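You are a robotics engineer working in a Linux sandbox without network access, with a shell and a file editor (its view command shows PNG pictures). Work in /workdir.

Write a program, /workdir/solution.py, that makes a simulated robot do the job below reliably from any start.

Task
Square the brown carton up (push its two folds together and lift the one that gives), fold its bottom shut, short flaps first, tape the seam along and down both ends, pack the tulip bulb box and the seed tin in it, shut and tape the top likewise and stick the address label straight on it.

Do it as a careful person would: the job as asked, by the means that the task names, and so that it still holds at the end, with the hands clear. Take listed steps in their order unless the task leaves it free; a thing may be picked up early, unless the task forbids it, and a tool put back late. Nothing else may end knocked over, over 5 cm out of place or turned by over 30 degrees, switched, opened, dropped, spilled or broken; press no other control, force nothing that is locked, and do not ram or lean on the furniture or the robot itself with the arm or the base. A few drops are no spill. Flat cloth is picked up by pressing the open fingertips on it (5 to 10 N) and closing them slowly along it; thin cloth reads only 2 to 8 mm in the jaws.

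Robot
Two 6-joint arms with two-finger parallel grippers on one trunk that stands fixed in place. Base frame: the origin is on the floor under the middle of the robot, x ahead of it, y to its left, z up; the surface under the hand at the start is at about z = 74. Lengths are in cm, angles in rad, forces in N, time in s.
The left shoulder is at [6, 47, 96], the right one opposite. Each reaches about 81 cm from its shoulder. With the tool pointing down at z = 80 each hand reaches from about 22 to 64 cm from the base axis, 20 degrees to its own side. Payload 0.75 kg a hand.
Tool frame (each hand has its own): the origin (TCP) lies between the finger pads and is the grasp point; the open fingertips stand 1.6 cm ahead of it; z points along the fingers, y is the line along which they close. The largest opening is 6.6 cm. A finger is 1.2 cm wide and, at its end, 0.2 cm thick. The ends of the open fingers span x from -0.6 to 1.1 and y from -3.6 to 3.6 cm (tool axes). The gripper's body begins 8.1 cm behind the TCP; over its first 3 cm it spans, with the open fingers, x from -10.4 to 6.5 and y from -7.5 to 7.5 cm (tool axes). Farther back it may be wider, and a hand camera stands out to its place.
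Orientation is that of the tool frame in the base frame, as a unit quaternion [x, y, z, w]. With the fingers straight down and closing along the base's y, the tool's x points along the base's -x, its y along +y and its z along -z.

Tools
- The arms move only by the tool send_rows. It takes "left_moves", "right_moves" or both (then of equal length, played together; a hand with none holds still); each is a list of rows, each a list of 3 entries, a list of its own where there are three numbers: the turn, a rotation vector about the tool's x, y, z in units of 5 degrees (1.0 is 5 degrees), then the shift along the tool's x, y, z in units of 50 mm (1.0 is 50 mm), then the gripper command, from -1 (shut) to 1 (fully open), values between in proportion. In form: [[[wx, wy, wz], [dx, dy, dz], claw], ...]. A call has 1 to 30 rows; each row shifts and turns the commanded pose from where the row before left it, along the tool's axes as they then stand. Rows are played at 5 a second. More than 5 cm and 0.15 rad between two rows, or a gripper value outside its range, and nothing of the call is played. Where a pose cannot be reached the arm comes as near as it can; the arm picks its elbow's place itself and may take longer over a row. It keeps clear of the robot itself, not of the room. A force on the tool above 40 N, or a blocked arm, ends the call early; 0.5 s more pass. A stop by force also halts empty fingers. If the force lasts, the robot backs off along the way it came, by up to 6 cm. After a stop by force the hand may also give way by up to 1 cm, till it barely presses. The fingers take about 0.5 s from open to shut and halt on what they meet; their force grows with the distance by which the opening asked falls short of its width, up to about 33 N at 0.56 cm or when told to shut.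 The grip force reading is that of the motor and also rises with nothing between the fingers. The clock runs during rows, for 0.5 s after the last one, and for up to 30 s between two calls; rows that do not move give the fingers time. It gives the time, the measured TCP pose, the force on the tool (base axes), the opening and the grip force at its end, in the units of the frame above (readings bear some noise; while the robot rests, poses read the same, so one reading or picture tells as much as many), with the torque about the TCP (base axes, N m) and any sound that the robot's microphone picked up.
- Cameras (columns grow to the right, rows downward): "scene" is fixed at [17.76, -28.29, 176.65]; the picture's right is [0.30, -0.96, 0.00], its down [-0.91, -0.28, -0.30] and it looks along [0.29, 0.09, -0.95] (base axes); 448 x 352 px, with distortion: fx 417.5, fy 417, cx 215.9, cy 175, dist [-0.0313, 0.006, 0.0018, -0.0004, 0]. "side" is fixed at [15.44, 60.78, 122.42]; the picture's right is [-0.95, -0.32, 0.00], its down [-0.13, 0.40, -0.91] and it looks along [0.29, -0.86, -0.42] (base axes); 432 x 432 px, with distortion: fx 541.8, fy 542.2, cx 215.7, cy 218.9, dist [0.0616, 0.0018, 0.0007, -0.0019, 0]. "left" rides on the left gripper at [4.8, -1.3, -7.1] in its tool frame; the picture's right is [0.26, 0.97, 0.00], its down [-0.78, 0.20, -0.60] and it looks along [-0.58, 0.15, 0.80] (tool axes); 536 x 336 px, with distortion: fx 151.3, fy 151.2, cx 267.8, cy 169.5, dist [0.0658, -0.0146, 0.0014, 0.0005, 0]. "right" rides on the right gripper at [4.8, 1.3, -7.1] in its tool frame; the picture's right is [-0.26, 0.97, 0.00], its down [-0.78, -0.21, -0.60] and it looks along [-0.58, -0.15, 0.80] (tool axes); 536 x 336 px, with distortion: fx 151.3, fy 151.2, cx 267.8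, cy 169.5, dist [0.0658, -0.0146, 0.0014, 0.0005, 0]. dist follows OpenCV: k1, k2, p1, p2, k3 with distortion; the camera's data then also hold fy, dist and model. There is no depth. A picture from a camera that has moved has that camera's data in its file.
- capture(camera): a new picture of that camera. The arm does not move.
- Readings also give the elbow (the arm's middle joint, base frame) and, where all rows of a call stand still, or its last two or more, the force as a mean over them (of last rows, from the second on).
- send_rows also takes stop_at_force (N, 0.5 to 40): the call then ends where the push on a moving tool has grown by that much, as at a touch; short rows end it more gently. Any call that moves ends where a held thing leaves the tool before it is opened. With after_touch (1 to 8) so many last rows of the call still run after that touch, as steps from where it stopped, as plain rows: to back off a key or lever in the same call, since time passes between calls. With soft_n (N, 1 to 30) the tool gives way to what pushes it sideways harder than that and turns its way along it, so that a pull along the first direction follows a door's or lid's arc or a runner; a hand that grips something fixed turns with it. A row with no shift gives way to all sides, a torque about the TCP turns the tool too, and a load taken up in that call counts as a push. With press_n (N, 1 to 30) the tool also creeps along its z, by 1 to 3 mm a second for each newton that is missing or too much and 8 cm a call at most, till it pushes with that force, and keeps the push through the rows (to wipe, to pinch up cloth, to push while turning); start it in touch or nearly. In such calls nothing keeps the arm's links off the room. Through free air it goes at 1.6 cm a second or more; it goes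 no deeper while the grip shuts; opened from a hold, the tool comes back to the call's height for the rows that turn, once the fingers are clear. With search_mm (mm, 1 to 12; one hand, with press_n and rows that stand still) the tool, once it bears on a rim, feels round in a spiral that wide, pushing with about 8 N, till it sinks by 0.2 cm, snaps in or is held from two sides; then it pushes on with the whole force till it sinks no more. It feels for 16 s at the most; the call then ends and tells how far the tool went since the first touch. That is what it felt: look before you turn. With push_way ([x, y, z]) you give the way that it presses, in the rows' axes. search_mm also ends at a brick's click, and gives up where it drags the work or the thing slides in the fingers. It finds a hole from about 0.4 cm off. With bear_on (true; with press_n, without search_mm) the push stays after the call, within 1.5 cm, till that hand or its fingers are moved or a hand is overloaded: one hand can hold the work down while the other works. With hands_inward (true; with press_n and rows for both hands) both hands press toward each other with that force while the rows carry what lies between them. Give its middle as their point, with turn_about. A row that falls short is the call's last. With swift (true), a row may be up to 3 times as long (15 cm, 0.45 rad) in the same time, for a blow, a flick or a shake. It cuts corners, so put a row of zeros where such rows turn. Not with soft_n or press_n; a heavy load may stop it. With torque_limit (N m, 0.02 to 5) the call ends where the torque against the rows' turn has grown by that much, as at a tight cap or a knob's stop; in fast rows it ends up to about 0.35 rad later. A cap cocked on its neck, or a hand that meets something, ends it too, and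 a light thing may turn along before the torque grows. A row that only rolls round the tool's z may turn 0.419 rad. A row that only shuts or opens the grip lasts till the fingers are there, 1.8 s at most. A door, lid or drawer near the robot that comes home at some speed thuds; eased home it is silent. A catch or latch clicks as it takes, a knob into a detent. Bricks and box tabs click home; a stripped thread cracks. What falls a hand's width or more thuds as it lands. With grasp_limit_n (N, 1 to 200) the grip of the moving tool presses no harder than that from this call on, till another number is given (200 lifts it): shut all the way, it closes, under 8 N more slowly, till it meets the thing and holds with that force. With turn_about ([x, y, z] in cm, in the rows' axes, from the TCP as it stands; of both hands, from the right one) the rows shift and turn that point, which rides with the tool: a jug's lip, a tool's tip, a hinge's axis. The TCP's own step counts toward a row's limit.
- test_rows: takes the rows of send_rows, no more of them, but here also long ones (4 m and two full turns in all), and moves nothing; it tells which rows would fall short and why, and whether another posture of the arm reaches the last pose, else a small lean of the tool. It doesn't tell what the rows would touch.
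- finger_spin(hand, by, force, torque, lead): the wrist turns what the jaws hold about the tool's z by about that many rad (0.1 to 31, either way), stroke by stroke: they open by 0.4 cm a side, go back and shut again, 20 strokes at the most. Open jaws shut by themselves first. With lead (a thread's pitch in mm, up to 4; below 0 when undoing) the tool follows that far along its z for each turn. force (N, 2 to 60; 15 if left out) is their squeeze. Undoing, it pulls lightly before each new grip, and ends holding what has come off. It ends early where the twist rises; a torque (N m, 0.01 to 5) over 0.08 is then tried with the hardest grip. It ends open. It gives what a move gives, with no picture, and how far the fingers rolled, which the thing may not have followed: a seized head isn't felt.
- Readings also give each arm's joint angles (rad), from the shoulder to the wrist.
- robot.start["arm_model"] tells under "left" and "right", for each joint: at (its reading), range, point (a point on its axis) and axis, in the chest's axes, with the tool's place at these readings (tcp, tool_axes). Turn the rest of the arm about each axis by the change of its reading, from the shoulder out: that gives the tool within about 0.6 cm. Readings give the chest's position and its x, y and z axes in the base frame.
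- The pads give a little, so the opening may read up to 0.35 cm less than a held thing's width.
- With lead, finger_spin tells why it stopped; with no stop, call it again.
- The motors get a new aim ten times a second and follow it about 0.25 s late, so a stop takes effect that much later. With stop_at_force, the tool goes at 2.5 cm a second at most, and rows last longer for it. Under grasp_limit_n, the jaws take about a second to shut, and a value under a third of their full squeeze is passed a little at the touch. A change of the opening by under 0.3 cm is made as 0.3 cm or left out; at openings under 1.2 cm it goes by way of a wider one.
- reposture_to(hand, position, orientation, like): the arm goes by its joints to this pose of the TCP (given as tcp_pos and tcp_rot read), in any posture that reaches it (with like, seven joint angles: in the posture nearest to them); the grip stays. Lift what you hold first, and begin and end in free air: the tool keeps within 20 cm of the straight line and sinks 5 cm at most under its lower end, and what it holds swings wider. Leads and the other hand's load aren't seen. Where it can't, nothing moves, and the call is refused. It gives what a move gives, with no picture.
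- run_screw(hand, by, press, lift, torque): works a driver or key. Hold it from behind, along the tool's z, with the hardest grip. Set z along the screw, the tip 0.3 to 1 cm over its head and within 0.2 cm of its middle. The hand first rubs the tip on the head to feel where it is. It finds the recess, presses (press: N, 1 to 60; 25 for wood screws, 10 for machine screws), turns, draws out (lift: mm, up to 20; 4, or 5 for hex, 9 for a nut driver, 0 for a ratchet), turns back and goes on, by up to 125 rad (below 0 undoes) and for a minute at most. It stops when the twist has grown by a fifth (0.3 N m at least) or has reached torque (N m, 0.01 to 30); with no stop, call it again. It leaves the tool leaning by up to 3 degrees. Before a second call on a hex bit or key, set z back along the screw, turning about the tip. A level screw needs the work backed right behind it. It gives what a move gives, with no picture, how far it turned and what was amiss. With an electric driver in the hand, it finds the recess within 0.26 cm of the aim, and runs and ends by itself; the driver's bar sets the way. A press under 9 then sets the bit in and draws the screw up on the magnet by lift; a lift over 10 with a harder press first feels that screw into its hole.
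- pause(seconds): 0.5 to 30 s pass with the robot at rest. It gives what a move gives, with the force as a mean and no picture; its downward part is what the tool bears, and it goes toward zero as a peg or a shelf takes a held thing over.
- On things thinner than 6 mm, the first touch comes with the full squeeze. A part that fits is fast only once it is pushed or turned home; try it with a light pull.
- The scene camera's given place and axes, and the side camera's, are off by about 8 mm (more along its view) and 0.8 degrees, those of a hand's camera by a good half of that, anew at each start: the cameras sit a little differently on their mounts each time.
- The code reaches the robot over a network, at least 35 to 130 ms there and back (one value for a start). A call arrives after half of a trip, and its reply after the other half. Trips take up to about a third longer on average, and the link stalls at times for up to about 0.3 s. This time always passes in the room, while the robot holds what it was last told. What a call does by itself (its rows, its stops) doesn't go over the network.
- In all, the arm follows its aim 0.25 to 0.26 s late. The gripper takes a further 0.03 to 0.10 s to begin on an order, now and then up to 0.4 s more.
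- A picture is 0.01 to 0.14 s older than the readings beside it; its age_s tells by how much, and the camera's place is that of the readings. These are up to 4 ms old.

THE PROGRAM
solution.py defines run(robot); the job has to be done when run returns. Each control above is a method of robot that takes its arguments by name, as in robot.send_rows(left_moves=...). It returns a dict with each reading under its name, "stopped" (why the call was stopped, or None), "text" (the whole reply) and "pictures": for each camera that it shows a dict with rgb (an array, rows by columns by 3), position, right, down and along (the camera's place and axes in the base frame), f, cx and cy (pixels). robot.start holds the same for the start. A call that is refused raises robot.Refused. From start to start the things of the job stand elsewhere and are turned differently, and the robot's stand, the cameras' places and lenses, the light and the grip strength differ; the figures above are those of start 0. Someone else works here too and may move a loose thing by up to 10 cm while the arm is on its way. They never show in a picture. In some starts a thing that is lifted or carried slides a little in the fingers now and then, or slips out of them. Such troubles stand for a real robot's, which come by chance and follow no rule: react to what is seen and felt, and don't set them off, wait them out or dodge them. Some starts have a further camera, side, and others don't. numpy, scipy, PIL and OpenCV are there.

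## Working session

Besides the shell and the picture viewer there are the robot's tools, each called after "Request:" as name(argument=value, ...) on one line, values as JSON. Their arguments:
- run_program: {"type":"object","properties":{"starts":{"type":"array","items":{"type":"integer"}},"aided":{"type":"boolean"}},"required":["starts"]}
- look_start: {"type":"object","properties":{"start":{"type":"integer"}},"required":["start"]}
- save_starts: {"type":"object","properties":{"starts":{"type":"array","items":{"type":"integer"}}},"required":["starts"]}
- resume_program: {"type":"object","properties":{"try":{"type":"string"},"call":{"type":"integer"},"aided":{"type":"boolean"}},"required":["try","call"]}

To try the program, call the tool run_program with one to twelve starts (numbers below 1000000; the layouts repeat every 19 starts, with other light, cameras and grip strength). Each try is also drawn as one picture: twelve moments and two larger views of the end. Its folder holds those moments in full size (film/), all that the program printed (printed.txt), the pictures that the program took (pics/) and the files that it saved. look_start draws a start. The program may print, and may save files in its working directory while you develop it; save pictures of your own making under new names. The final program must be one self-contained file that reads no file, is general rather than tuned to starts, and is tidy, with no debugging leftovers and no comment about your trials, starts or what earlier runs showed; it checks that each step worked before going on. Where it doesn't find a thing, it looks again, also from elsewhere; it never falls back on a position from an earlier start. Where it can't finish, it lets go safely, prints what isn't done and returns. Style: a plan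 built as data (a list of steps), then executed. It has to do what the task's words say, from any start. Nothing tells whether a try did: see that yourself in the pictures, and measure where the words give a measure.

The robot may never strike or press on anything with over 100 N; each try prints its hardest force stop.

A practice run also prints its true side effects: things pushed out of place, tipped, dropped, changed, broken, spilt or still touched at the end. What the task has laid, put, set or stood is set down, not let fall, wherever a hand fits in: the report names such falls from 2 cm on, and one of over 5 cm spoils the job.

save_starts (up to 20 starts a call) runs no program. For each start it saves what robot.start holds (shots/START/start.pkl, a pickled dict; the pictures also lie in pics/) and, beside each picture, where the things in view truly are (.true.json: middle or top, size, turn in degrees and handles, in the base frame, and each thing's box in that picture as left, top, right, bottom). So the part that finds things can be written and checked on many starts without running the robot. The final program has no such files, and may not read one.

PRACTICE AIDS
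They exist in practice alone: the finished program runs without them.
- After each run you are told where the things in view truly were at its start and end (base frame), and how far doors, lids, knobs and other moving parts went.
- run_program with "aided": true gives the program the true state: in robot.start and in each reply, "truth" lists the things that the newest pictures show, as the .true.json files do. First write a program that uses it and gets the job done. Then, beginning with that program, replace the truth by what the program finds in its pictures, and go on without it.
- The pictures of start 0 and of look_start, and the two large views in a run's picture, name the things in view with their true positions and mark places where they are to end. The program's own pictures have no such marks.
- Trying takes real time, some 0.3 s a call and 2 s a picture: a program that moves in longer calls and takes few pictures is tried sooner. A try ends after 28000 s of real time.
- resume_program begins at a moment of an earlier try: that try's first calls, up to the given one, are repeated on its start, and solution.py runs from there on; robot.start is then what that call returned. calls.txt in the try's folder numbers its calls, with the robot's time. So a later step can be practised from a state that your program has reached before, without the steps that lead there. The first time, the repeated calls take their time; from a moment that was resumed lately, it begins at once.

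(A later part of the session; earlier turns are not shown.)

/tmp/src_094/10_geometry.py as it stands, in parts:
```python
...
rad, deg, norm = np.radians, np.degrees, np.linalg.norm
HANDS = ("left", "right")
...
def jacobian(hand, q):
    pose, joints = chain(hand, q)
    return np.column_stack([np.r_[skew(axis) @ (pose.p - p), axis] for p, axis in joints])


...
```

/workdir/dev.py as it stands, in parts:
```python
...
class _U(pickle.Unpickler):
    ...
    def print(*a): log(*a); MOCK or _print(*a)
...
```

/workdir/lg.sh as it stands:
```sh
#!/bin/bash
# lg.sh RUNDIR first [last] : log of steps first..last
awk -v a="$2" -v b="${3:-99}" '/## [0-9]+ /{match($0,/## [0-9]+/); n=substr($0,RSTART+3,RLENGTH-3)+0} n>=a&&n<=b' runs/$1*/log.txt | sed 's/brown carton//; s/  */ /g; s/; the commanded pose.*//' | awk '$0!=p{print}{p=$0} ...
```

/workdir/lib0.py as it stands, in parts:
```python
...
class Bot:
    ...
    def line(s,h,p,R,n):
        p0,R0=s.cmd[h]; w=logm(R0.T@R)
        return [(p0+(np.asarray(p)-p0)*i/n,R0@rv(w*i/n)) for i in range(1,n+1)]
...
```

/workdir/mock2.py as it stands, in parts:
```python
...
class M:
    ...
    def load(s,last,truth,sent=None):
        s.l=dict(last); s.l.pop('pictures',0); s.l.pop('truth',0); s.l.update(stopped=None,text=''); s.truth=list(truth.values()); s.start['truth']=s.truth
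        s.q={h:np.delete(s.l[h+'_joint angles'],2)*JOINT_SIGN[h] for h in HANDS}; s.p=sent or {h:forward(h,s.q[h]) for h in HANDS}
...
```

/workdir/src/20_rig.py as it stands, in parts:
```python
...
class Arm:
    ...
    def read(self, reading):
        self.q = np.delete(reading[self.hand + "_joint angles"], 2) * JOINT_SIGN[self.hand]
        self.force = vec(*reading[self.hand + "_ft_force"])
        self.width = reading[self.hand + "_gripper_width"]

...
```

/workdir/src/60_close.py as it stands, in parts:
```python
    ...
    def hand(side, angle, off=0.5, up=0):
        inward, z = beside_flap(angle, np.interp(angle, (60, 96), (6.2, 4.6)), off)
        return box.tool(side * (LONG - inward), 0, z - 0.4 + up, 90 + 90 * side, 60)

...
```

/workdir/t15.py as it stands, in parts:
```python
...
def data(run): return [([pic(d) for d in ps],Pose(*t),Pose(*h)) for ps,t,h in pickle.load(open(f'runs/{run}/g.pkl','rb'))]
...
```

Request:
run_program(starts=[3,6,8,9,10,12], aided=true)

```text
start 3: the program ran to its end; ended at 568 s after 367 calls; force stops 0; side effects: none; picture: runs/100_start3/film.png
truly, at the start (base frame, cm): tulip bulb box middle [36.4, 3.7, 77.5], turned 53.0 degrees; brown carton inside top [44.4, -15.0, 81.8], turned -101.0 degrees; seed tin middle [31.9, 22.2, 77.7], turned -168.0 degrees; address label middle [52.2, 4.2, 81.5], turned -99.0 degrees; label feeder middle [54.7, 3.8, 77.7], turned -99.0 degrees; brown carton front bottom flap middle [40.0, -14.1, 74.2], turned to 0.0 degrees (shut 90.0, open 0.0); brown carton left bottom flap middle [41.0, -11.3, 74.8], turned to 0.0 degrees (shut 90.0, open 0.0); brown carton back bottom flap middle [37.1, -28.8, 75.1], turned to 0.0 degrees (shut 90.0, open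 0.0); brown carton right bottom flap middle [36.9, -31.9, 74.4], turned to -0.0 degrees (shut 90.0, open 0.0); brown carton left wall middle [49.3, -12.9, 74.8], turned to 2.0 degrees (shut 90.0, open 0.0); brown carton back wall middle [45.8, -30.6, 75.1], turned to 178.0 degrees (shut 90.0, open 0.0); brown carton right wall middle [45.2, -33.5, 74.4], turned to 2.0 degrees (shut 90.0, open 0.0); brown carton left top flap middle [57.7, -14.6, 74.8], turned to 0.0 degrees (shut 90.0, open 0.0); brown carton front top flap middle [57.5, -17.6, 74.2], turned to 0.0 degrees (shut 90.0, open 0.0); brown carton back top flap middle [54.5, -32.3, 75.1], turned to 0.0 degrees (shut 90.0, open 0.0)
truly, at the end (base frame, cm): brown carton middle [49.8, -31.6, 86.6], turned 3.0 degrees; tulip bulb box middle [51.7, 21.5, 77.5], turned 52.0 degrees; brown carton inside top [49.4, -23.9, 91.1], turned 3.0 degrees; seed tin middle [32.0, 29.6, 77.7], turned -167.0 degrees; address label middle [52.2, 4.2, 81.5], turned -99.0 degrees
truly, parts that move: brown carton front bottom flap turns from 90 (shut) to 0 (open) degrees: 0 at the start, 0 to 90.4 on the way, 43.9 at the end; brown carton left bottom flap turns from 90 (shut) to 0 (open) degrees: 0 at the start, 0 to 94 on the way, 87.3 at the end; brown carton back bottom flap turns from 90 (shut) to 0 (open) degrees: 0 at the start, -6 to 90.6 on the way, 50.9 at the end; brown carton right bottom flap turns from 90 (shut) to 0 (open) degrees: -0 at the start, -0 to 140.8 on the way, 86.7 at the end; brown carton left wall turns from 90 (shut) to 0 (open) degrees: 2 at the start, 2 to 135 on the way, 90.3 at the end; brown carton back wall turns from 90 (shut) to 0 (open) degrees: 178 at the start, 45 to 178 on the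 way, 89.7 at the end; brown carton right wall turns from 90 (shut) to 0 (open) degrees: 2 at the start, 2 to 135 on the way, 90.3 at the end; brown carton left top flap turns from 90 (shut) to 0 (open) degrees: 0 at the start, 0 to 0 on the way, 0 at the end
Trouble with 'take the tape gun': stopped in row 4 (right hand): the held thing left the tool; the commanded pose is now the measured one
Trouble with 'tape the bottom': the tape did not stick to the seam
Trouble with 'take the tape gun': the standing carton is not to be seen
Trouble with 'take the tape gun': the standing carton is not to be seen
Trouble with 'take the tape gun': the standing carton is not to be seen
GAVE UP at 10

start 6: the program ran to its end; ended at 651 s after 414 calls; force stops 0; side effects: none; picture: runs/100_start6/film.png
truly, at the start (base frame, cm): brown carton middle [36.5, -21.0, 74.2], turned -82.0 degrees; tulip bulb box middle [28.7, 4.3, 77.5], turned -4.0 degrees; brown carton inside top [32.1, -21.6, 81.8], turned -82.0 degrees; seed tin middle [24.1, 14.9, 77.7], turned 22.0 degrees; address label middle [47.0, 12.0, 81.5], turned -66.0 degrees; label feeder middle [49.3, 13.1, 77.7], turned -66.0 degrees; brown carton left bottom flap middle [27.7, -19.2, 74.8], turned to 0.0 degrees (shut 90.0, open 0.0); brown carton front bottom flap middle [27.7, -22.2, 74.2], turned to 0.0 degrees (shut 90.0, open 0.0); brown carton left wall middle [36.1, -18.0, 74.8], turned to 2.0 degrees (shut 90.0, open 0.0); brown carton back bottom flap middle [29.8, -37.0, 75.1], turned to 0.0 degrees (shut 90.0, open 0.0); brown carton back wall middle [38.6, -35.8, 75.1], turned to 178.0 degrees (shut 90.0, open 0.0); brown carton left top flap middle [44.5, -16.8, 74.8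], turned to 0.0 degrees (shut 90.0, open 0.0); brown carton front top flap middle [45.3, -19.7, 74.2], turned to 0.0 degrees (shut 90.0, open 0.0); brown carton back top flap middle [47.4, -34.6, 75.1], turned to 0.0 degrees (shut 90.0, open 0.0); red tape gun middle [37.9, -54.7, 76.9], turned -5.0 degrees
truly, at the end (base frame, cm): brown carton middle [30.4, -14.5, 86.6], turned -60.0 degrees; tulip bulb box middle [37.4, 30.2, 77.5], turned -3.0 degrees; brown carton inside top [37.0, -10.7, 91.1], turned -60.0 degrees; seed tin middle [23.3, 28.0, 77.7], turned 22.0 degrees; address label middle [47.0, 12.0, 81.5], turned -66.0 degrees; red tape gun middle [38.8, -56.6, 76.9], turned 0.0 degrees
truly, parts that move: brown carton left bottom flap turns from 90 (shut) to 0 (open) degrees: 0 at the start, 0 to 98.4 on the way, 90 at the end; brown carton front bottom flap turns from 90 (shut) to 0 (open) degrees: 0 at the start, -0.1 to 90.4 on the way, 90.2 at the end; brown carton left wall turns from 90 (shut) to 0 (open) degrees: 2 at the start, 2 to 135 on the way, 88.3 at the end; brown carton back bottom flap turns from 90 (shut) to 0 (open) degrees: 0 at the start, -11 to 90.6 on the way, 90.3 at the end; brown carton back wall turns from 90 (shut) to 0 (open) degrees: 178 at the start, 45 to 178 on the way, 91.7 at the end; brown carton left top flap turns from 90 (shut) to 0 (open) degrees: 0 at the start, 0 to 0 on the way, 0 at the end; brown carton front top flap turns from 90 (shut) to 0 (open) degrees: 0 at the start, 0 to 6.8 on the way, 1.8 at the end; brown carton back top flap turns from 90 (shut) to 0 (open) degrees: 0 at the start, -3.4 to 2 on the way, 0.9 at the end
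Trouble with 'tape the bottom': the tape did not stick to the right end
Trouble with 'tape the bottom': the tape did not stick to the right end
GAVE UP at 11

start 8: the program ran to its end; ended at 1027 s after 681 calls; force stops 0; side effects: seed tin was let fall 2 cm into its place; picture: runs/100_start8/film.png
truly, at the start (base frame, cm): brown carton middle [38.8, -20.0, 74.2], turned -81.0 degrees; tulip bulb box middle [27.4, 3.6, 77.5], turned -33.0 degrees; brown carton inside top [34.4, -20.7, 81.8], turned -81.0 degrees; seed tin middle [31.5, 17.3, 77.7], turned -39.0 degrees; address label middle [48.3, 6.1, 81.5], turned -85.0 degrees; brown carton left bottom flap middle [30.0, -18.3, 74.8], turned to 0.0 degrees (shut 90.0, open 0.0); brown carton front bottom flap middle [30.1, -21.4, 74.2], turned to 0.0 degrees (shut 90.0, open 0.0); brown carton left wall middle [38.4, -17.1, 74.8], turned to 2.0 degrees (shut 90.0, open 0.0); brown carton back bottom flap middle [32.3, -36.2, 75.1], turned to 0.0 degrees (shut 90.0, open 0.0); brown carton back wall middle [41.1, -34.9, 75.1], turned to 178.0 degrees (shut 90.0, open 0.0); brown carton right bottom flap middle [33.1, -39.1, 74.4], turned to -0.0 degrees (shut 90.0, open 0.0); label feeder middle [50.9, 6.3, 77.7], turned -85.0 degrees; brown carton left top flap middle [46.8, -15.8, 74.8], turned to 0.0 degrees (shut 90.0, open 0.0); brown carton right wall middle [41.5, -37.9, 74.4], turned to 2.0 degrees (shut 90.0, open 0.0); brown carton front top flap middle [47.6, -18.7, 74.2], turned to 0.0 degrees (shut 90.0, open 0.0); brown carton back top flap middle [49.9, -33.5, 75.1], turned to 0.0 degrees (shut 90.0, open 0.0)
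truly, at the end (base frame, cm): brown carton middle [42.8, -7.3, 79.2], turned -65.0 degrees; tulip bulb box middle [36.3, -10.8, 77.8], turned 24.0 degrees; brown carton inside top [35.9, -10.5, 74.8], turned -65.0 degrees; seed tin middle [36.6, -4.8, 78.5], turned 77.0 degrees; address label middle [39.4, -9.1, 84.7], turned -156.0 degrees; red tape gun middle [37.9, -55.1, 76.9], turned 0.0 degrees
truly, parts that move: brown carton left bottom flap turns from 90 (shut) to 0 (open) degrees: 0 at the start, 0 to 99.5 on the way, 89.7 at the end; brown carton front bottom flap turns from 90 (shut) to 0 (open) degrees: 0 at the start, -0.1 to 90.4 on the way, 90 at the end; brown carton left wall turns from 90 (shut) to 0 (open) degrees: 2 at the start, 2 to 135 on the way, 88.3 at the end; brown carton back bottom flap turns from 90 (shut) to 0 (open) degrees: 0 at the start, -10.7 to 90.5 on the way, 90 at the end; brown carton back wall turns from 90 (shut) to 0 (open) degrees: 178 at the start, 45 to 178 on the way, 91.7 at the end; brown carton right bottom flap turns from 90 (shut) to 0 (open) degrees: -0 at the start, -0 to 136.5 on the way, 89.7 at the end; brown carton left top flap turns from 90 (shut) to 0 (open) degrees: 0 at the start, -1.5 to 94.5 on the way, 89.8 at the end; brown carton right wall turns from 90 (shut) to 0 (open) degrees: 2 at the start, 2 to 135 on the way, 88.3 at the end

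start 9: the program ran to its end; ended at 1024 s after 677 calls; force stops 0; side effects: none; picture: runs/100_start9/film.png
truly, at the start (base frame, cm): brown carton middle [37.6, -13.2, 74.2], turned -85.0 degrees; tulip bulb box middle [34.9, 6.6, 77.5], turned 53.0 degrees; brown carton inside top [33.2, -13.6, 81.8], turned -85.0 degrees; seed tin middle [35.6, 21.8, 77.7], turned -147.0 degrees; address label middle [51.4, 12.9, 81.5], turned -100.0 degrees; brown carton back wall middle [39.0, -28.2, 75.1], turned to 178.0 degrees (shut 90.0, open 0.0); brown carton back bottom flap middle [30.1, -29.0, 75.1], turned to 0.0 degrees (shut 90.0, open 0.0); brown carton right wall middle [39.2, -31.2, 74.4], turned to 2.0 degrees (shut 90.0, open 0.0); brown carton left wall middle [37.3, -10.2, 74.8], turned to 2.0 degrees (shut 90.0, open 0.0); brown carton front bottom flap middle [28.8, -14.0, 74.2], turned to 0.0 degrees (shut 90.0, open 0.0); brown carton right bottom flap middle [30.8, -31.9, 74.4], turned to -0.0 degrees (shut 90.0, open 0.0); brown carton left bottom flap middle [28.9, -11.0, 74.8], turned to 0.0 degrees (shut 90.0, open 0.0); brown carton back top flap middle [47.8, -27.4, 75.1], turned to 0.0 degrees (shut 90.0, open 0.0); brown carton front top flap middle [46.5, -12.4, 74.2], turned to 0.0 degrees (shut 90.0, open 0.0); brown carton right top flap middle [47.7, -30.4, 74.4], turned to -0.0 degrees (shut 90.0, open 0.0); label feeder middle [53.9, 12.5, 77.7], turned -100.0 degrees
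truly, at the end (base frame, cm): brown carton middle [46.2, -6.0, 79.2], turned -61.0 degrees; tulip bulb box middle [39.6, -10.2, 78.0], turned 30.0 degrees; brown carton inside top [39.5, -9.7, 74.8], turned -61.0 degrees; seed tin middle [38.3, -4.3, 78.5], turned -23.0 degrees; address label middle [43.0, -7.9, 84.5], turned -152.0 degrees
truly, parts that move: brown carton back wall turns from 90 (shut) to 0 (open) degrees: 178 at the start, 45 to 178 on the way, 91.3 at the end; brown carton back bottom flap turns from 90 (shut) to 0 (open) degrees: 0 at the start, -6.4 to 90.3 on the way, 90 at the end; brown carton right wall turns from 90 (shut) to 0 (open) degrees: 2 at the start, 2 to 135 on the way, 88.7 at the end; brown carton left wall turns from 90 (shut) to 0 (open) degrees: 2 at the start, 2 to 135 on the way, 88.7 at the end; brown carton front bottom flap turns from 90 (shut) to 0 (open) degrees: 0 at the start, 0 to 90.3 on the way, 90 at the end; brown carton right bottom flap turns from 90 (shut) to 0 (open) degrees: -0 at the start, -0 to 130.7 on the way, 89.7 at the end; brown carton left bottom flap turns from 90 (shut) to 0 (open) degrees: 0 at the start, 0 to 91.6 on the way, 89.7 at the end; brown carton back top flap turns from 90 (shut) to 0 (open) degrees: 0 at the start, -2.8 to 90.3 on the way, 90.2 at the end
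Trouble with 'pack the seed tin': the seed tin has been moved

start 10: the program ran to its end; ended at 611 s after 398 calls; force stops 0; side effects: none; picture: runs/100_start10/film.png
truly, at the start (base frame, cm): brown carton middle [30.9, -13.8, 74.2], turned -74.0 degrees; tulip bulb box middle [30.0, 10.5, 77.5], turned 23.0 degrees; brown carton inside top [26.6, -15.1, 81.8], turned -74.0 degrees; seed tin middle [35.3, 21.9, 77.7], turned -112.0 degrees; address label middle [49.9, 14.2, 81.5], turned -83.0 degrees; brown carton left wall middle [30.1, -10.9, 74.8], turned to 2.0 degrees (shut 90.0, open 0.0); brown carton left top flap middle [38.3, -8.6, 74.8], turned to 0.0 degrees (shut 90.0, open 0.0); brown carton front top flap middle [39.5, -11.4, 74.2], turned to 0.0 degrees (shut 90.0, open 0.0); label feeder middle [52.5, 14.5, 77.7], turned -83.0 degrees; brown carton left bottom flap middle [21.9, -13.3, 74.8], turned to 0.0 degrees (shut 90.0, open 0.0); brown carton front bottom flap middle [22.4, -16.3, 74.2], turned to 0.0 degrees (shut 90.0, open 0.0); brown carton back wall middle [35.0, -28.3, 75.1], turned to 178.0 degrees (shut 90.0, open 0.0); brown carton back top flap middle [43.6, -25.8, 75.1], turned to 0.0 degrees (shut 90.0, open 0.0); brown carton back bottom flap middle [26.5, -30.7, 75.1], turned to 0.0 degrees (shut 90.0, open 0.0)
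truly, at the end (base frame, cm): brown carton middle [31.2, -15.2, 86.6], turned -60.0 degrees; tulip bulb box middle [29.7, 31.7, 77.5], turned 22.0 degrees; brown carton inside top [37.8, -11.4, 91.1], turned -60.0 degrees; seed tin middle [44.0, 27.7, 77.7], turned -113.0 degrees; address label middle [49.9, 14.2, 81.5], turned -83.0 degrees; red tape gun middle [40.8, -50.9, 76.9], turned 15.0 degrees
truly, parts that move: brown carton left wall turns from 90 (shut) to 0 (open) degrees: 2 at the start, 2 to 135 on the way, 88.3 at the end; brown carton left top flap turns from 90 (shut) to 0 (open) degrees: 0 at the start, 0 to 0 on the way, 0 at the end; brown carton front top flap turns from 90 (shut) to 0 (open) degrees: 0 at the start, 0 to 4.8 on the way, 1.5 at the end; brown carton left bottom flap turns from 90 (shut) to 0 (open) degrees: 0 at the start, 0 to 92 on the way, 90 at the end; brown carton front bottom flap turns from 90 (shut) to 0 (open) degrees: 0 at the start, 0 to 90.4 on the way, 90.2 at the end; brown carton back wall turns from 90 (shut) to 0 (open) degrees: 178 at the start, 45 to 178 on the way, 91.7 at the end; brown carton back top flap turns from 90 (shut) to 0 (open) degrees: 0 at the start, -2.9 to 1.2 on the way, 0.2 at the end; brown carton back bottom flap turns from 90 (shut) to 0 (open) degrees: 0 at the start, -6.6 to 90.3 on the way, 90.3 at the end
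Trouble with 'stand the seed tin out of the way': the seed tin has been moved
Trouble with 'tape the bottom': the tape did not stick to the left end
Trouble with 'tape the bottom': the tape did not stick to the right end
GAVE UP at 11

start 12: the program ran to its end; ended at 627 s after 419 calls; force stops 0; side effects: none; picture: runs/100_start12/film.png
truly, at the start (base frame, cm): brown carton middle [45.9, -5.9, 74.2], turned -100.0 degrees; tulip bulb box middle [26.7, 6.6, 77.5], turned -68.0 degrees; brown carton inside top [41.6, -5.1, 81.8], turned -100.0 degrees; seed tin middle [24.9, 21.4, 77.7], turned -17.0 degrees; address label middle [45.7, 14.2, 81.5], turned -67.0 degrees; label feeder middle [48.0, 15.3, 77.7], turned -67.0 degrees; brown carton back bottom flap middle [34.6, -19.1, 75.1], turned to 0.0 degrees (shut 90.0, open 0.0); brown carton front bottom flap middle [37.2, -4.4, 74.2], turned to 0.0 degrees (shut 90.0, open 0.0); brown carton right bottom flap middle [34.5, -22.2, 74.4], turned to -0.0 degrees (shut 90.0, open 0.0); brown carton left bottom flap middle [38.1, -1.5, 74.8], turned to 0.0 degrees (shut 90.0, open 0.0); brown carton back wall middle [43.4, -20.7, 75.1], turned to 178.0 degrees (shut 90.0, open 0.0); brown carton right wall middle [42.9, -23.6, 74.4], turned to 2.0 degrees (shut 90.0, open 0.0); brown carton left wall middle [46.5, -2.9, 74.8], turned to 2.0 degrees (shut 90.0, open 0.0); brown carton back top flap middle [52.2, -22.2, 75.1], turned to 0.0 degrees (shut 90.0, open 0.0); brown carton right top flap middle [51.3, -25.1, 74.4], turned to -0.0 degrees (shut 90.0, open 0.0); brown carton left top flap middle [54.8, -4.4, 74.8], turned to 0.0 degrees (shut 90.0, open 0.0)
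truly, at the end (base frame, cm): brown carton middle [29.8, -22.2, 86.6], turned -53.0 degrees; tulip bulb box middle [39.1, 29.3, 77.5], turned -9.0 degrees; brown carton inside top [35.9, -17.5, 91.1], turned -53.0 degrees; seed tin middle [24.9, 27.6, 77.7], turned -18.0 degrees; address label middle [45.7, 14.2, 81.5], turned -67.0 degrees; red tape gun middle [44.0, -59.0, 76.9], turned 19.0 degrees
truly, parts that move: brown carton back bottom flap turns from 90 (shut) to 0 (open) degrees: 0 at the start, -6.8 to 90.3 on the way, 90.3 at the end; brown carton front bottom flap turns from 90 (shut) to 0 (open) degrees: 0 at the start, 0 to 90.3 on the way, 89.6 at the end; brown carton right bottom flap turns from 90 (shut) to 0 (open) degrees: -0 at the start, -0 to 132.1 on the way, 90 at the end; brown carton left bottom flap turns from 90 (shut) to 0 (open) degrees: 0 at the start, 0 to 91.6 on the way, 90 at the end; brown carton back wall turns from 90 (shut) to 0 (open) degrees: 178 at the start, 45 to 178 on the way, 90.5 at the end; brown carton right wall turns from 90 (shut) to 0 (open) degrees: 2 at the start, 2 to 135 on the way, 89.5 at the end; brown carton left wall turns from 90 (shut) to 0 (open) degrees: 2 at the start, 2 to 135 on the way, 89.5 at the end; brown carton back top flap turns from 90 (shut) to 0 (open) degrees: 0 at the start, -10.7 to 1.9 on the way, 0.8 at the end
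Trouble with 'take the tape gun': stopped in row 5 (right hand): the held thing left the tool; the commanded pose is now the measured one
Trouble with 'tape the bottom': the carton gave way to the roller
Trouble with 'tape the bottom': the blade did not cut the tape
GAVE UP at 11
```

```bash
cd /workdir; for s in 3 6 10; do echo "=== $s"; W=130 ./lg.sh 100_start$s 10 11 | grep -v "^ [lr] tip\|^ gun\|^==" | head -40; done
```

```text
=== 3
## 10 take the tape gun
 see standing carton (38.6,-13.0,-58) [ 1.3 90. 90. 90. 90. 0.1 0.3] m=0.59 #277 | backB=90 frontB=90 frontT=3 leftB=90 leftW=88 r
 see tape gun (37.0,-55.1,17) m=0.79 #277
 [ 286 ['stopped in row 4 (right hand): the held thing left the tool
Trouble with 'take the tape gun': stopped in row 4 (right hand): the held thing left the tool
## 10 take the tape gun
 see standing carton (38.6,-13.0,-58) [ 1.1 90. 90. 90. 90. 0.1 0.3] m=0.60 #292 | backB=85 frontB=90 frontT=3 leftB=90 leftW=88 r
 see tape gun (37.1,-56.0,19) m=0.78 #292
 see held [57.8 0.3 0. 0.3 0.5 -1.8] m=0.58 #304 true 57.6 [0.1 0.2 0.3] roller err [ 0.2 -0.6 -0. ]
## 11 tape the bottom
 [-12.6 0. -5. ] [-12.6 -0. -5.3] [-4. 5. -3.] 2.18 true [-12.8 0.3 -4.8] lean -3
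RIP [-10.1 0. -5. ] [-7.2 1.3 -4.5] [-7. 5. -4.] 2.46 true [-11.9 0.8 -4.6] lean -12
 [-10.1 -0.8 -4.5] [-6.9 0.7 -4. ] [-7. 5. -4.] 2.48 true [-12. -0.3 -4.1] lean -12
RIP [-10.1 -1.2 -4. ] [-6.7 0.2 -3.6] [-5. 3. -7.] 2.52 true [-12. -0.7 -3.9] lean -12
 [-10.1 -1.3 -3.3] [-6.7 0.5 -2.5] [-4. 1. -7.] 2.52 true [-12.2 -0.4 -2.6] lean -13
 [-10.1 -1.6 -1.5] [-6.5 0.2 -0.7] [-5. 2. -8.] 2.52 true [-12. -0.6 -0.8] lean -12
 [-11.5 -1.7 -0.3] [-10. -0.9 0.1] [ 2. -4. -6.] 2.26 true [-11.9 -1.4 -0.1] lean -6
 [-11.5 -1.2 1.7] [-10.8 -0.8 2. ] [ 4. -4. -6.] 2.18 true [-11.4 -1.3 1.6] lean -3
 [-9.3 -0.7 1.7] [-9.8 -0.7 1.9] [-5. 5. -1.] 2.18 true [-10.6 -1.1 1.8] lean -6
 [-9. -0.3 1.4] [-10.5 -2. 0.9] [-2. 1. 0.] 2.18 true [-11.4 -2.3 0.7] lean -8
 [-6. 0.9 1.4] [-9. -1.3 -0.3] [-7. 4. -2.] 2.22 true [-10.9 -2.3 -0.4] lean -14
 [-3.1 1.7 1.4] [-5.2 -0.2 0.1] [-6. 5. 1.] 2.42 true [-9.8 -2.9 1. ] lean -25
 [-0.2 1.8 1.4] [-1.6 -1.2 -1.4] [-7. 6. -3.] 2.68 true [-8.5 -4.5 1. ] lean -35
 [2.6 2. 1.4] [ 4. -1.1 -1.8] [-6. 2. -2.] 2.76 true [-3.7 -5. 1.2] lean -40
 [5.5 2. 1.4] [10.4 -1.5 -3.5] [-3. -3. 1.] 2.92 true [ 1.9 -7. 1.1] lean -46
 [8.4 2. 1.4] [14.1 -2.5 -4.5] [-4. -4. 1.] 2.96 true [ 5.9 -8.6 1.2] lean -52
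Trouble with 'tape the bottom': the tape did not stick to the seam
SNAP gun [46.5, -52.0, 98.5] 17.0 75 [73.8, 105.0]
## 10 take the tape gun
 see standing carton (45.6,-24.0,4) [-0.1 90. 90. 90. 90. 0. 0.1] m=0.33 #357 | backB=51 frontB=44 leftB=87 leftW=90 rightB=87 c=[
Trouble with 'take the tape gun': the standing carton is not to be seen
## 10 take the tape gun
 see standing carton (45.6,-24.0,4) [-0. 90. 90. 90. 90. 0. 0.1] m=0.33 #359 | backB=51 frontB=44 leftB=87 leftW=90 rightB=87 c=[ 
Trouble with 'take the tape gun': the standing carton is not to be seen
## 10 take the tape gun
 see standing carton (45.7,-23.9,4) [-0. 90. 90. 90. 90. 0. 0.1] m=0.32 #361 | backB=51 frontB=44 leftB=87 leftW=90 rightB=87 c=[ 
Trouble with 'take the tape gun': the standing carton is not to be seen
GAVE UP at 10
=== 6
## 10 take the tape gun
 see standing carton (37.6,-11.7,-58) [ 1.3 90. 90. 90. 90. 0. 0. ] m=0.75 #262 | backB=90 frontB=90 frontT=6 leftB=90 leftW=88 ri
 see tape gun (29.4,-56.1,-4) m=0.70 #262
 see held [58.4 0.3 0.4 0.4 1.3 -0.4] m=0.54 #271 true 59.4 [-0.1 0.9 0.6] roller err [0.4 0. 0.3]
## 11 tape the bottom
 [-12.6 0. -5. ] [-12.6 -0. -5.1] [-6. 6. -3.] 2.18 true [-12.4 -0.5 -4.9] lean -2
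RIP [-10.1 0. -5. ] [-7.4 1.4 -4.3] [-8. 6. -3.] 2.54 true [-12.6 0.2 -4.6] lean -12
 [-10.1 -0.8 -4.5] [-7. 0.8 -3.8] [-8. 6. -4.] 2.54 true [-12.5 -0.6 -4. ] lean -12
RIP [-10.1 -1.3 -4. ] [-7.1 0.3 -3.2] [-7. 5. -5.] 2.54 true [-12.5 -1.1 -3.6] lean -12
 [-10.1 -1.5 -3.3] [-7.1 -0. -2.6] [-5. 2. -8.] 2.54 true [-12.6 -1.5 -2.8] lean -13
 [-10.1 -1.5 -1.5] [-7. 0.1 -0.5] [-5. 2. -8.] 2.54 true [-12.5 -1.4 -0.9] lean -12
 [-11.5 -1.5 -0.3] [-9.7 -0.7 0.2] [ 3. -4. -7.] 2.34 true [-12.3 -1.3 -0.2] lean -7
 [-11.5 -1.1 1.7] [-10.5 -0.9 2. ] [ 3. -5. -8.] 2.18 true [-10.9 -1.3 1.6] lean -2
 [-9.3 -0.6 1.7] [-8.3 -0.4 1.8] [-5. 6. -2.] 2.18 true [-8.9 -0.9 1.5] lean -3
SNAP, RIP [-9. -0.3 1.4] [-8.4 -0.9 1.6] [-3. 3. 7.] 2.18 true [-8.6 -1.2 1.4] lean -3
RIP [-6. 0.3 1.4] [-6.1 -0.5 1.7] [-3. 4. 7.] 2.18 true [-6.3 -0.8 1.4] lean -6
RIP [-3.1 0.6 1.4] [-2.4 -0.1 1.7] [-2. 3. 7.] 2.18 true [-2.7 -0.3 1.4] lean -9
RIP [-0.2 0.6 1.4] [ 1.5 -0. 1.7] [-1. 5. 8.] 2.18 true [ 1. -0.2 1.3] lean -14
RIP, RIP [2.6 0.6 1.4] [ 4.8 -0.3 1.3] [-1. 4. 7.] 2.22 true [ 3.1 -0.7 1.3] lean -22
 [5.5 0.8 1.4] [ 7.8 -0.6 -0.1] [-1. 1. 6.] 2.42 true [ 3.9 -0.7 1.3] lean -36
 [8.4 1.2 1.4] [12.6 -2.1 -2.5] [-2. -2. 5.] 2.81 true [ 5.8 -2.9 1.3] lean -47
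SNAP [13.6 2. 1.4] [13.8 1.8 1.2] [-5. -4. -4.] 2.42 true [15.8 -1.2 -2.2] lean -49
 [13.8 0.9 -0.7] [14. 0.7 -1.2] [-3. -3. -3.] 2.42 true [14.6 -2.6 -5.2] lean -69
 [12.1 0.5 -0.7] [ 9.8 -1.7 -2.3] [ 3. 1. -2.] 2.61 true [12.3 -6.7 -8.2] lean -65
 [12.1 1.5 -1.2] [ 9.3 -1. -3.1] [-2. -4. -2.] 2.65 true [12.2 -6.6 -9.2] lean -64
 [12.1 2. -1.7] [ 8.8 -0.9 -3.7] [-1. -4. -2.] 2.69 true [ 12.3 -6.6 -10.2] lean -62
Trouble with 'tape the bottom': the tape did not stick to the right end
## 10 take the tape gun
 see standing carton (37.7,-11.4,-58) [ 1.5 90. 90. 90. 90. 0. 0.4] m=0.65 #333 | backB=90 frontB=90 leftB=90 leftW=88 rightB=90 c
 see tape gun (31.0,-58.9,3) m=0.82 #333
 see held [58.3 0.1 0.3 0.4 1.2 0.8] m=0.33 #345 true 58.3 [-0.4 0.9 0.5] roller err [0.5 0.3 0.2]
## 11 tape the bottom
 [-12.6 -0. -5. ] [-12.9 -0.1 -5. ] [-7. 5. -4.] 2.18 true [-12.6 -0.3 -4.7] lean -2
RIP [-10.1 0.1 -5. ] [-7.5 1.5 -4.1] [-9. 6. -3.] 2.54 true [-12.4 0.3 -4.2] lean -11
RIP [-10.1 -0.9 -4.5] [-7.2 0.7 -3.4] [-9. 7. -4.] 2.57 true [-12.5 -0.5 -3.7] lean -12
 [-10.1 -1.3 -4. ] [-7.2 0.4 -3. ] [-9. 6. -4.] 2.57 true [-12.4 -0.9 -3.2] lean -12
 [-10.1 -1.6 -3.3] [-7.2 -0. -2.5] [-5. 2. -7.] 2.57 true [-12.5 -1.1 -2.7] lean -12
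 [-10.1 -1.5 -1.5] [-7.2 0.1 -0.5] [-4. 2. -9.] 2.57 true [-12.5 -1.1 -0.6] lean -12
 [-11.5 -1.6 -0.3] [-9.8 -0.9 0.5] [ 3. -4. -6.] 2.34 true [-12.3 -1.3 0.2] lean -7
 [-11.5 -1.1 1.7] [-10.5 -0.9 2.1] [ 4. -4. -7.] 2.18 true [-10.4 -1.5 2. ] lean -1
=== 10
## 10 take the tape gun
 see standing carton (38.2,-11.6,-59) [ 1.5 90. 90. 90. 90. -0.1 0.5] m=0.62 #272 | backB=90 frontB=90 frontT=4 leftB=90 leftW=88 
 see tape gun (31.9,-52.9,10) m=0.69 #272
 see held [52.8 0.7 0.3 0.4 1.6 -0.3] m=0.57 #281 true 53.8 [0.3 0.2 0.5] roller err [0.3 0.3 0.4]
## 11 tape the bottom
 [-12.6 0. -5. ] [-12.5 -0.1 -5.1] [-6. 6. -3.] 2.18 true [-12.1 -0.4 -5.6] lean -2
 [-10.1 0.1 -5. ] [-7.2 1.6 -4.4] [-9. 6. -4.] 2.51 true [-12. 0.3 -5.3] lean -11
RIP [-10.1 -0.9 -4.5] [-6.2 1. -3.7] [-9. 6. -3.] 2.63 true [-12. -0.5 -4.6] lean -13
 [-10.1 -1.5 -4. ] [-6.2 0.5 -3.1] [-8. 6. -4.] 2.63 true [-12.1 -1.3 -4. ] lean -13
 [-10.1 -1.8 -3.3] [-6.1 0. -2.4] [-6. 2. -7.] 2.64 true [-12. -1.8 -3.4] lean -13
 [-10.1 -1.8 -1.5] [-6.1 0.4 -0.3] [-5. 1. -9.] 2.64 true [-11.9 -1.4 -1.3] lean -13
 [-11.5 -2. -0.3] [-9.4 -1.1 0.4] [ 2. -5. -7.] 2.35 true [-12.1 -2.2 -0.8] lean -7
Trouble with 'tape the bottom': the tape did not stick to the left end
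SNAP gun [43.0, -54.1, 98.3] 24.0 70 [74.0, 105.0]
## 10 take the tape gun
 see standing carton (38.2,-11.5,-59) [ 1.5 90. 90. 90. 90. -0.1 0.4] m=0.62 #311 | backB=90 frontB=90 frontT=4 leftB=90 leftW=88 
 see tape gun (33.6,-54.7,15) m=0.67 #311
 see held [58.6 0.8 0.2 0.6 1.6 -0.2] m=0.55 #323 true 60.5 [0.3 0.2 0.8] roller err [0.2 0.4 0.7]
## 11 tape the bottom
 [-12.6 0. -5. ] [-12.6 0.1 -5. ] [-5. 5. -3.] 2.18 true [-12. -0.3 -4.6] lean -1
RIP [-10.1 -0. -5. ] [-7.4 1.3 -4.4] [-9. 6. -4.] 2.48 true [-11.7 0.1 -4.3] lean -11
RIP [-10.1 -0.8 -4.5] [-7.1 0.6 -3.8] [-8. 5. -4.] 2.52 true [-11.8 -0.9 -3.8] lean -11
 [-10.1 -1.2 -4. ] [-7.1 0.2 -3.5] [-6. 4. -6.] 2.54 true [-11.8 -1.3 -3.5] lean -11
 [-10.1 -1.3 -3.3] [-7. 0.4 -2.3] [-6. 2. -8.] 2.54 true [-12. -1.1 -2.3] lean -12
RIP [-10.1 -1.6 -1.5] [-7. 0.3 -0.3] [-5. 1. -6.] 2.54 true [-11.9 -1.2 -0.3] lean -12
 [-11.5 -1.8 -0.3] [-9.7 -0.7 0.5] [ 3. -4. -6.] 2.29 true [-11.5 -1.5 0.4] lean -5
 [-11.5 -1.3 1.7] [-10.6 -0.9 2.2] [ 4. -4. -8.] 2.18 true [-10.5 -1.6 2.2] lean -1
 [-9.3 -0.8 1.7] [-8.4 -0.5 1.8] [-5. 4. -2.] 2.18 true [-8.3 -1.1 1.8] lean -2
RIP [-9. -0.5 1.4] [-9.2 -1.5 1.4] [-1. 2. 5.] 2.18 true [-8.6 -1.9 1.4] lean -3
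 [-6. 0.4 1.4] [-8.1 -1.2 1.4] [-4. 2. 6.] 2.18 true [-7.6 -1. 1.4] lean -9
RIP [-3.1 1.2 1.4] [-4.8 -0.4 1.4] [-3. 3. 7.] 2.18 true [-4.7 -0.3 1.4] lean -13
RIP [-0.2 1.4 1.4] [-0.3 0.1 1.4] [-2. 3. 7.] 2.18 true [-0.7 0.5 1.3] lean -18
RIP [2.6 1.3 1.4] [ 3.9 -0. 0.9] [-1. 3. 7.] 2.24 true [2.7 0.4 1.2] lean -24
RIP [5.5 1.3 1.4] [ 7.4 -0.3 -0.3] [-2. 0. 9.] 2.44 true [4. 0.2 1.3] lean -37
 [8.4 1.5 1.4] [11.5 -1.5 -2.1] [-3. -2. 3.] 2.69 true [ 6.1 -1.8 1.5] lean -47
SNAP, RIP [13.6 2. 1.4] [13.7 1.9 1.1] [-3. -4. -4.] 2.33 true [15.4 0. -1.3] lean -52
 [13.8 0.8 -0.7] [13.8 0.6 -1.1] [-3. -3. -3.] 2.33 true [14.5 -1.4 -3.8] lean -72
 [12.1 0.5 -0.7] [ 9.9 -1.2 -1.5] [ 4. 0. -3.] 2.61 true [12.7 -5.9 -7.5] lean -67
SNAP [12.1 1.2 -1.2] [ 9.5 -0.7 -2.1] [-1. -4. -2.] 2.64 true [12.8 -6. -8.3] lean -66
 [12.1 1.7 -1.7] [ 9.1 -0.5 -2.6] [ 1. -3. -2.] 2.68 true [12.8 -6. -9.1] lean -65
```

```bash
cd /workdir && cat > t20.py <<'E'
import numpy as np,glob
exec(open('src/10_geometry.py').read())
np.set_printoptions(suppress=True,precision=2,linewidth=200)
for f in sorted(glob.glob('runs/100*/data.npy')):
    D=np.load(f)
    for h in (0,1):
        d=D[(D[:,2]==h)&(norm(D[:,27:30],axis=1)>3)&(norm(D[:,33:36],axis=1)==0)]; hand=HANDS[h]
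        T=np.array([jacobian(hand,r[3:9]).T@np.r_[-r[21:24]/100,-r[24:27]] for r in d]); E=d[:,9:15]-d[:,3:9]
        out=[]
        for j in range(6):
            A=np.c_[E[:,j],np.ones(len(d))]; k=np.linalg.lstsq(A,T[:,j],rcond=None)[0]; res=T[:,j]-A@k
            out.append(f"{k[0]:6.1f}({res.std():.2f}/{T[:,j].std():.2f})")
        print(f[5:16],hand[0],len(d),*out)
E
python3 t20.py
```

```text
100_start10 l 20   78.2(0.24/1.75)  284.7(2.58/5.74)  303.0(1.07/3.96)   52.3(0.57/1.32)  117.5(0.45/1.20)   10.7(0.10/0.28)
100_start10 r 18   82.2(0.32/3.73)  271.7(1.91/4.56)  229.0(1.43/2.59)   60.4(0.30/1.94)  155.2(0.57/1.14)   11.4(0.09/0.20)
100_start12 l 21   73.2(0.55/1.88)  224.3(2.34/5.48)  282.4(1.28/3.38)   53.3(0.41/1.36)  100.2(0.65/1.14)   12.5(0.10/0.31)
100_start12 r 18   75.2(0.49/2.97)  219.4(1.98/3.61)  199.4(1.77/2.75)   56.5(0.35/1.85)  175.0(0.74/1.03)   12.2(0.10/0.21)
100_start3/ l 21   78.3(0.46/2.15)  241.7(2.28/5.72)  351.6(1.11/3.92)   52.4(0.42/1.39)  110.7(0.62/1.23)   11.8(0.10/0.26)
100_start3/ r 18   78.2(0.39/3.04)  262.4(2.00/3.78)  213.6(0.88/2.78)   58.1(0.37/1.82)  114.1(0.87/1.10)   11.6(0.08/0.22)
100_start6/ l 21   74.1(0.56/2.08)  298.7(2.80/6.52)  330.9(1.61/4.84)   64.3(0.50/1.71)  113.8(0.48/1.21)    9.9(0.08/0.29)
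100_start6/ r 18   76.3(0.31/3.37)  298.1(1.53/3.86)  216.6(1.11/2.66)   62.7(0.39/2.01)   87.3(1.01/1.11)   11.5(0.11/0.20)
100_start8/ l 43   71.0(0.51/1.50)  282.1(2.38/5.99)  256.2(2.18/5.12)   57.5(0.58/1.36)  109.4(0.72/1.18)   10.0(0.11/0.25)
100_start8/ r 39   76.7(0.55/3.49)  254.5(2.08/3.51)  193.9(1.09/2.66)   62.3(0.38/1.67)   58.3(0.75/0.87)   10.9(0.09/0.20)
100_start9/ l 43   75.5(0.42/1.85)  278.6(2.09/5.74)  268.0(1.73/4.95)   54.3(0.46/1.33)  107.3(0.65/1.18)   10.4(0.11/0.27)
100_start9/ r 34   74.9(0.55/3.78)  243.7(1.87/3.65)  144.1(2.12/2.59)   58.0(0.32/1.78)   44.9(0.89/0.95)   11.4(0.07/0.21)
```

```bash
cd /workdir && cat > t21.py <<'E'
import numpy as np,glob,cv2
exec(open('src/10_geometry.py').read())
img=np.full((800,1500,3),255,np.uint8)
D=np.vstack([np.load(f) for f in sorted(glob.glob('runs/100*/data.npy'))])
T=np.array([jacobian(HANDS[int(r[2])],r[3:9]).T@np.r_[-r[21:24]/100,-r[24:27]] for r in D]); E=deg(D[:,9:15]-D[:,3:9])
for j in range(6):
    x0,y0=j%3*500,j//3*400; ex=[8,3,3,12,6,12][j]; ty=[10,15,15,6,4,1.5][j]
    cv2.line(img,(x0,y0+200),(x0+490,y0+200),(180,180,180)); cv2.line(img,(x0+250,y0),(x0+250,y0+390),(180,180,180))
    cv2.putText(img,f"q{j} +-{ex}deg +-{ty}Nm",(x0+5,y0+15),0,0.5,(0,0,0))
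    for r,t,e in zip(D,T,E):
        if abs(e[j])<ex and abs(t[j])<ty: cv2.circle(img,(int(x0+250+e[j]/ex*240),int(y0+200-t[j]/ty*190)),1,(0,0,255) if norm(r[33:36]) else (255,0,0) if r[2] else (0,150,0),-1)
cv2.imwrite('v/a.png',img)
E
python3 t21.py
```

```text
(no output)
```

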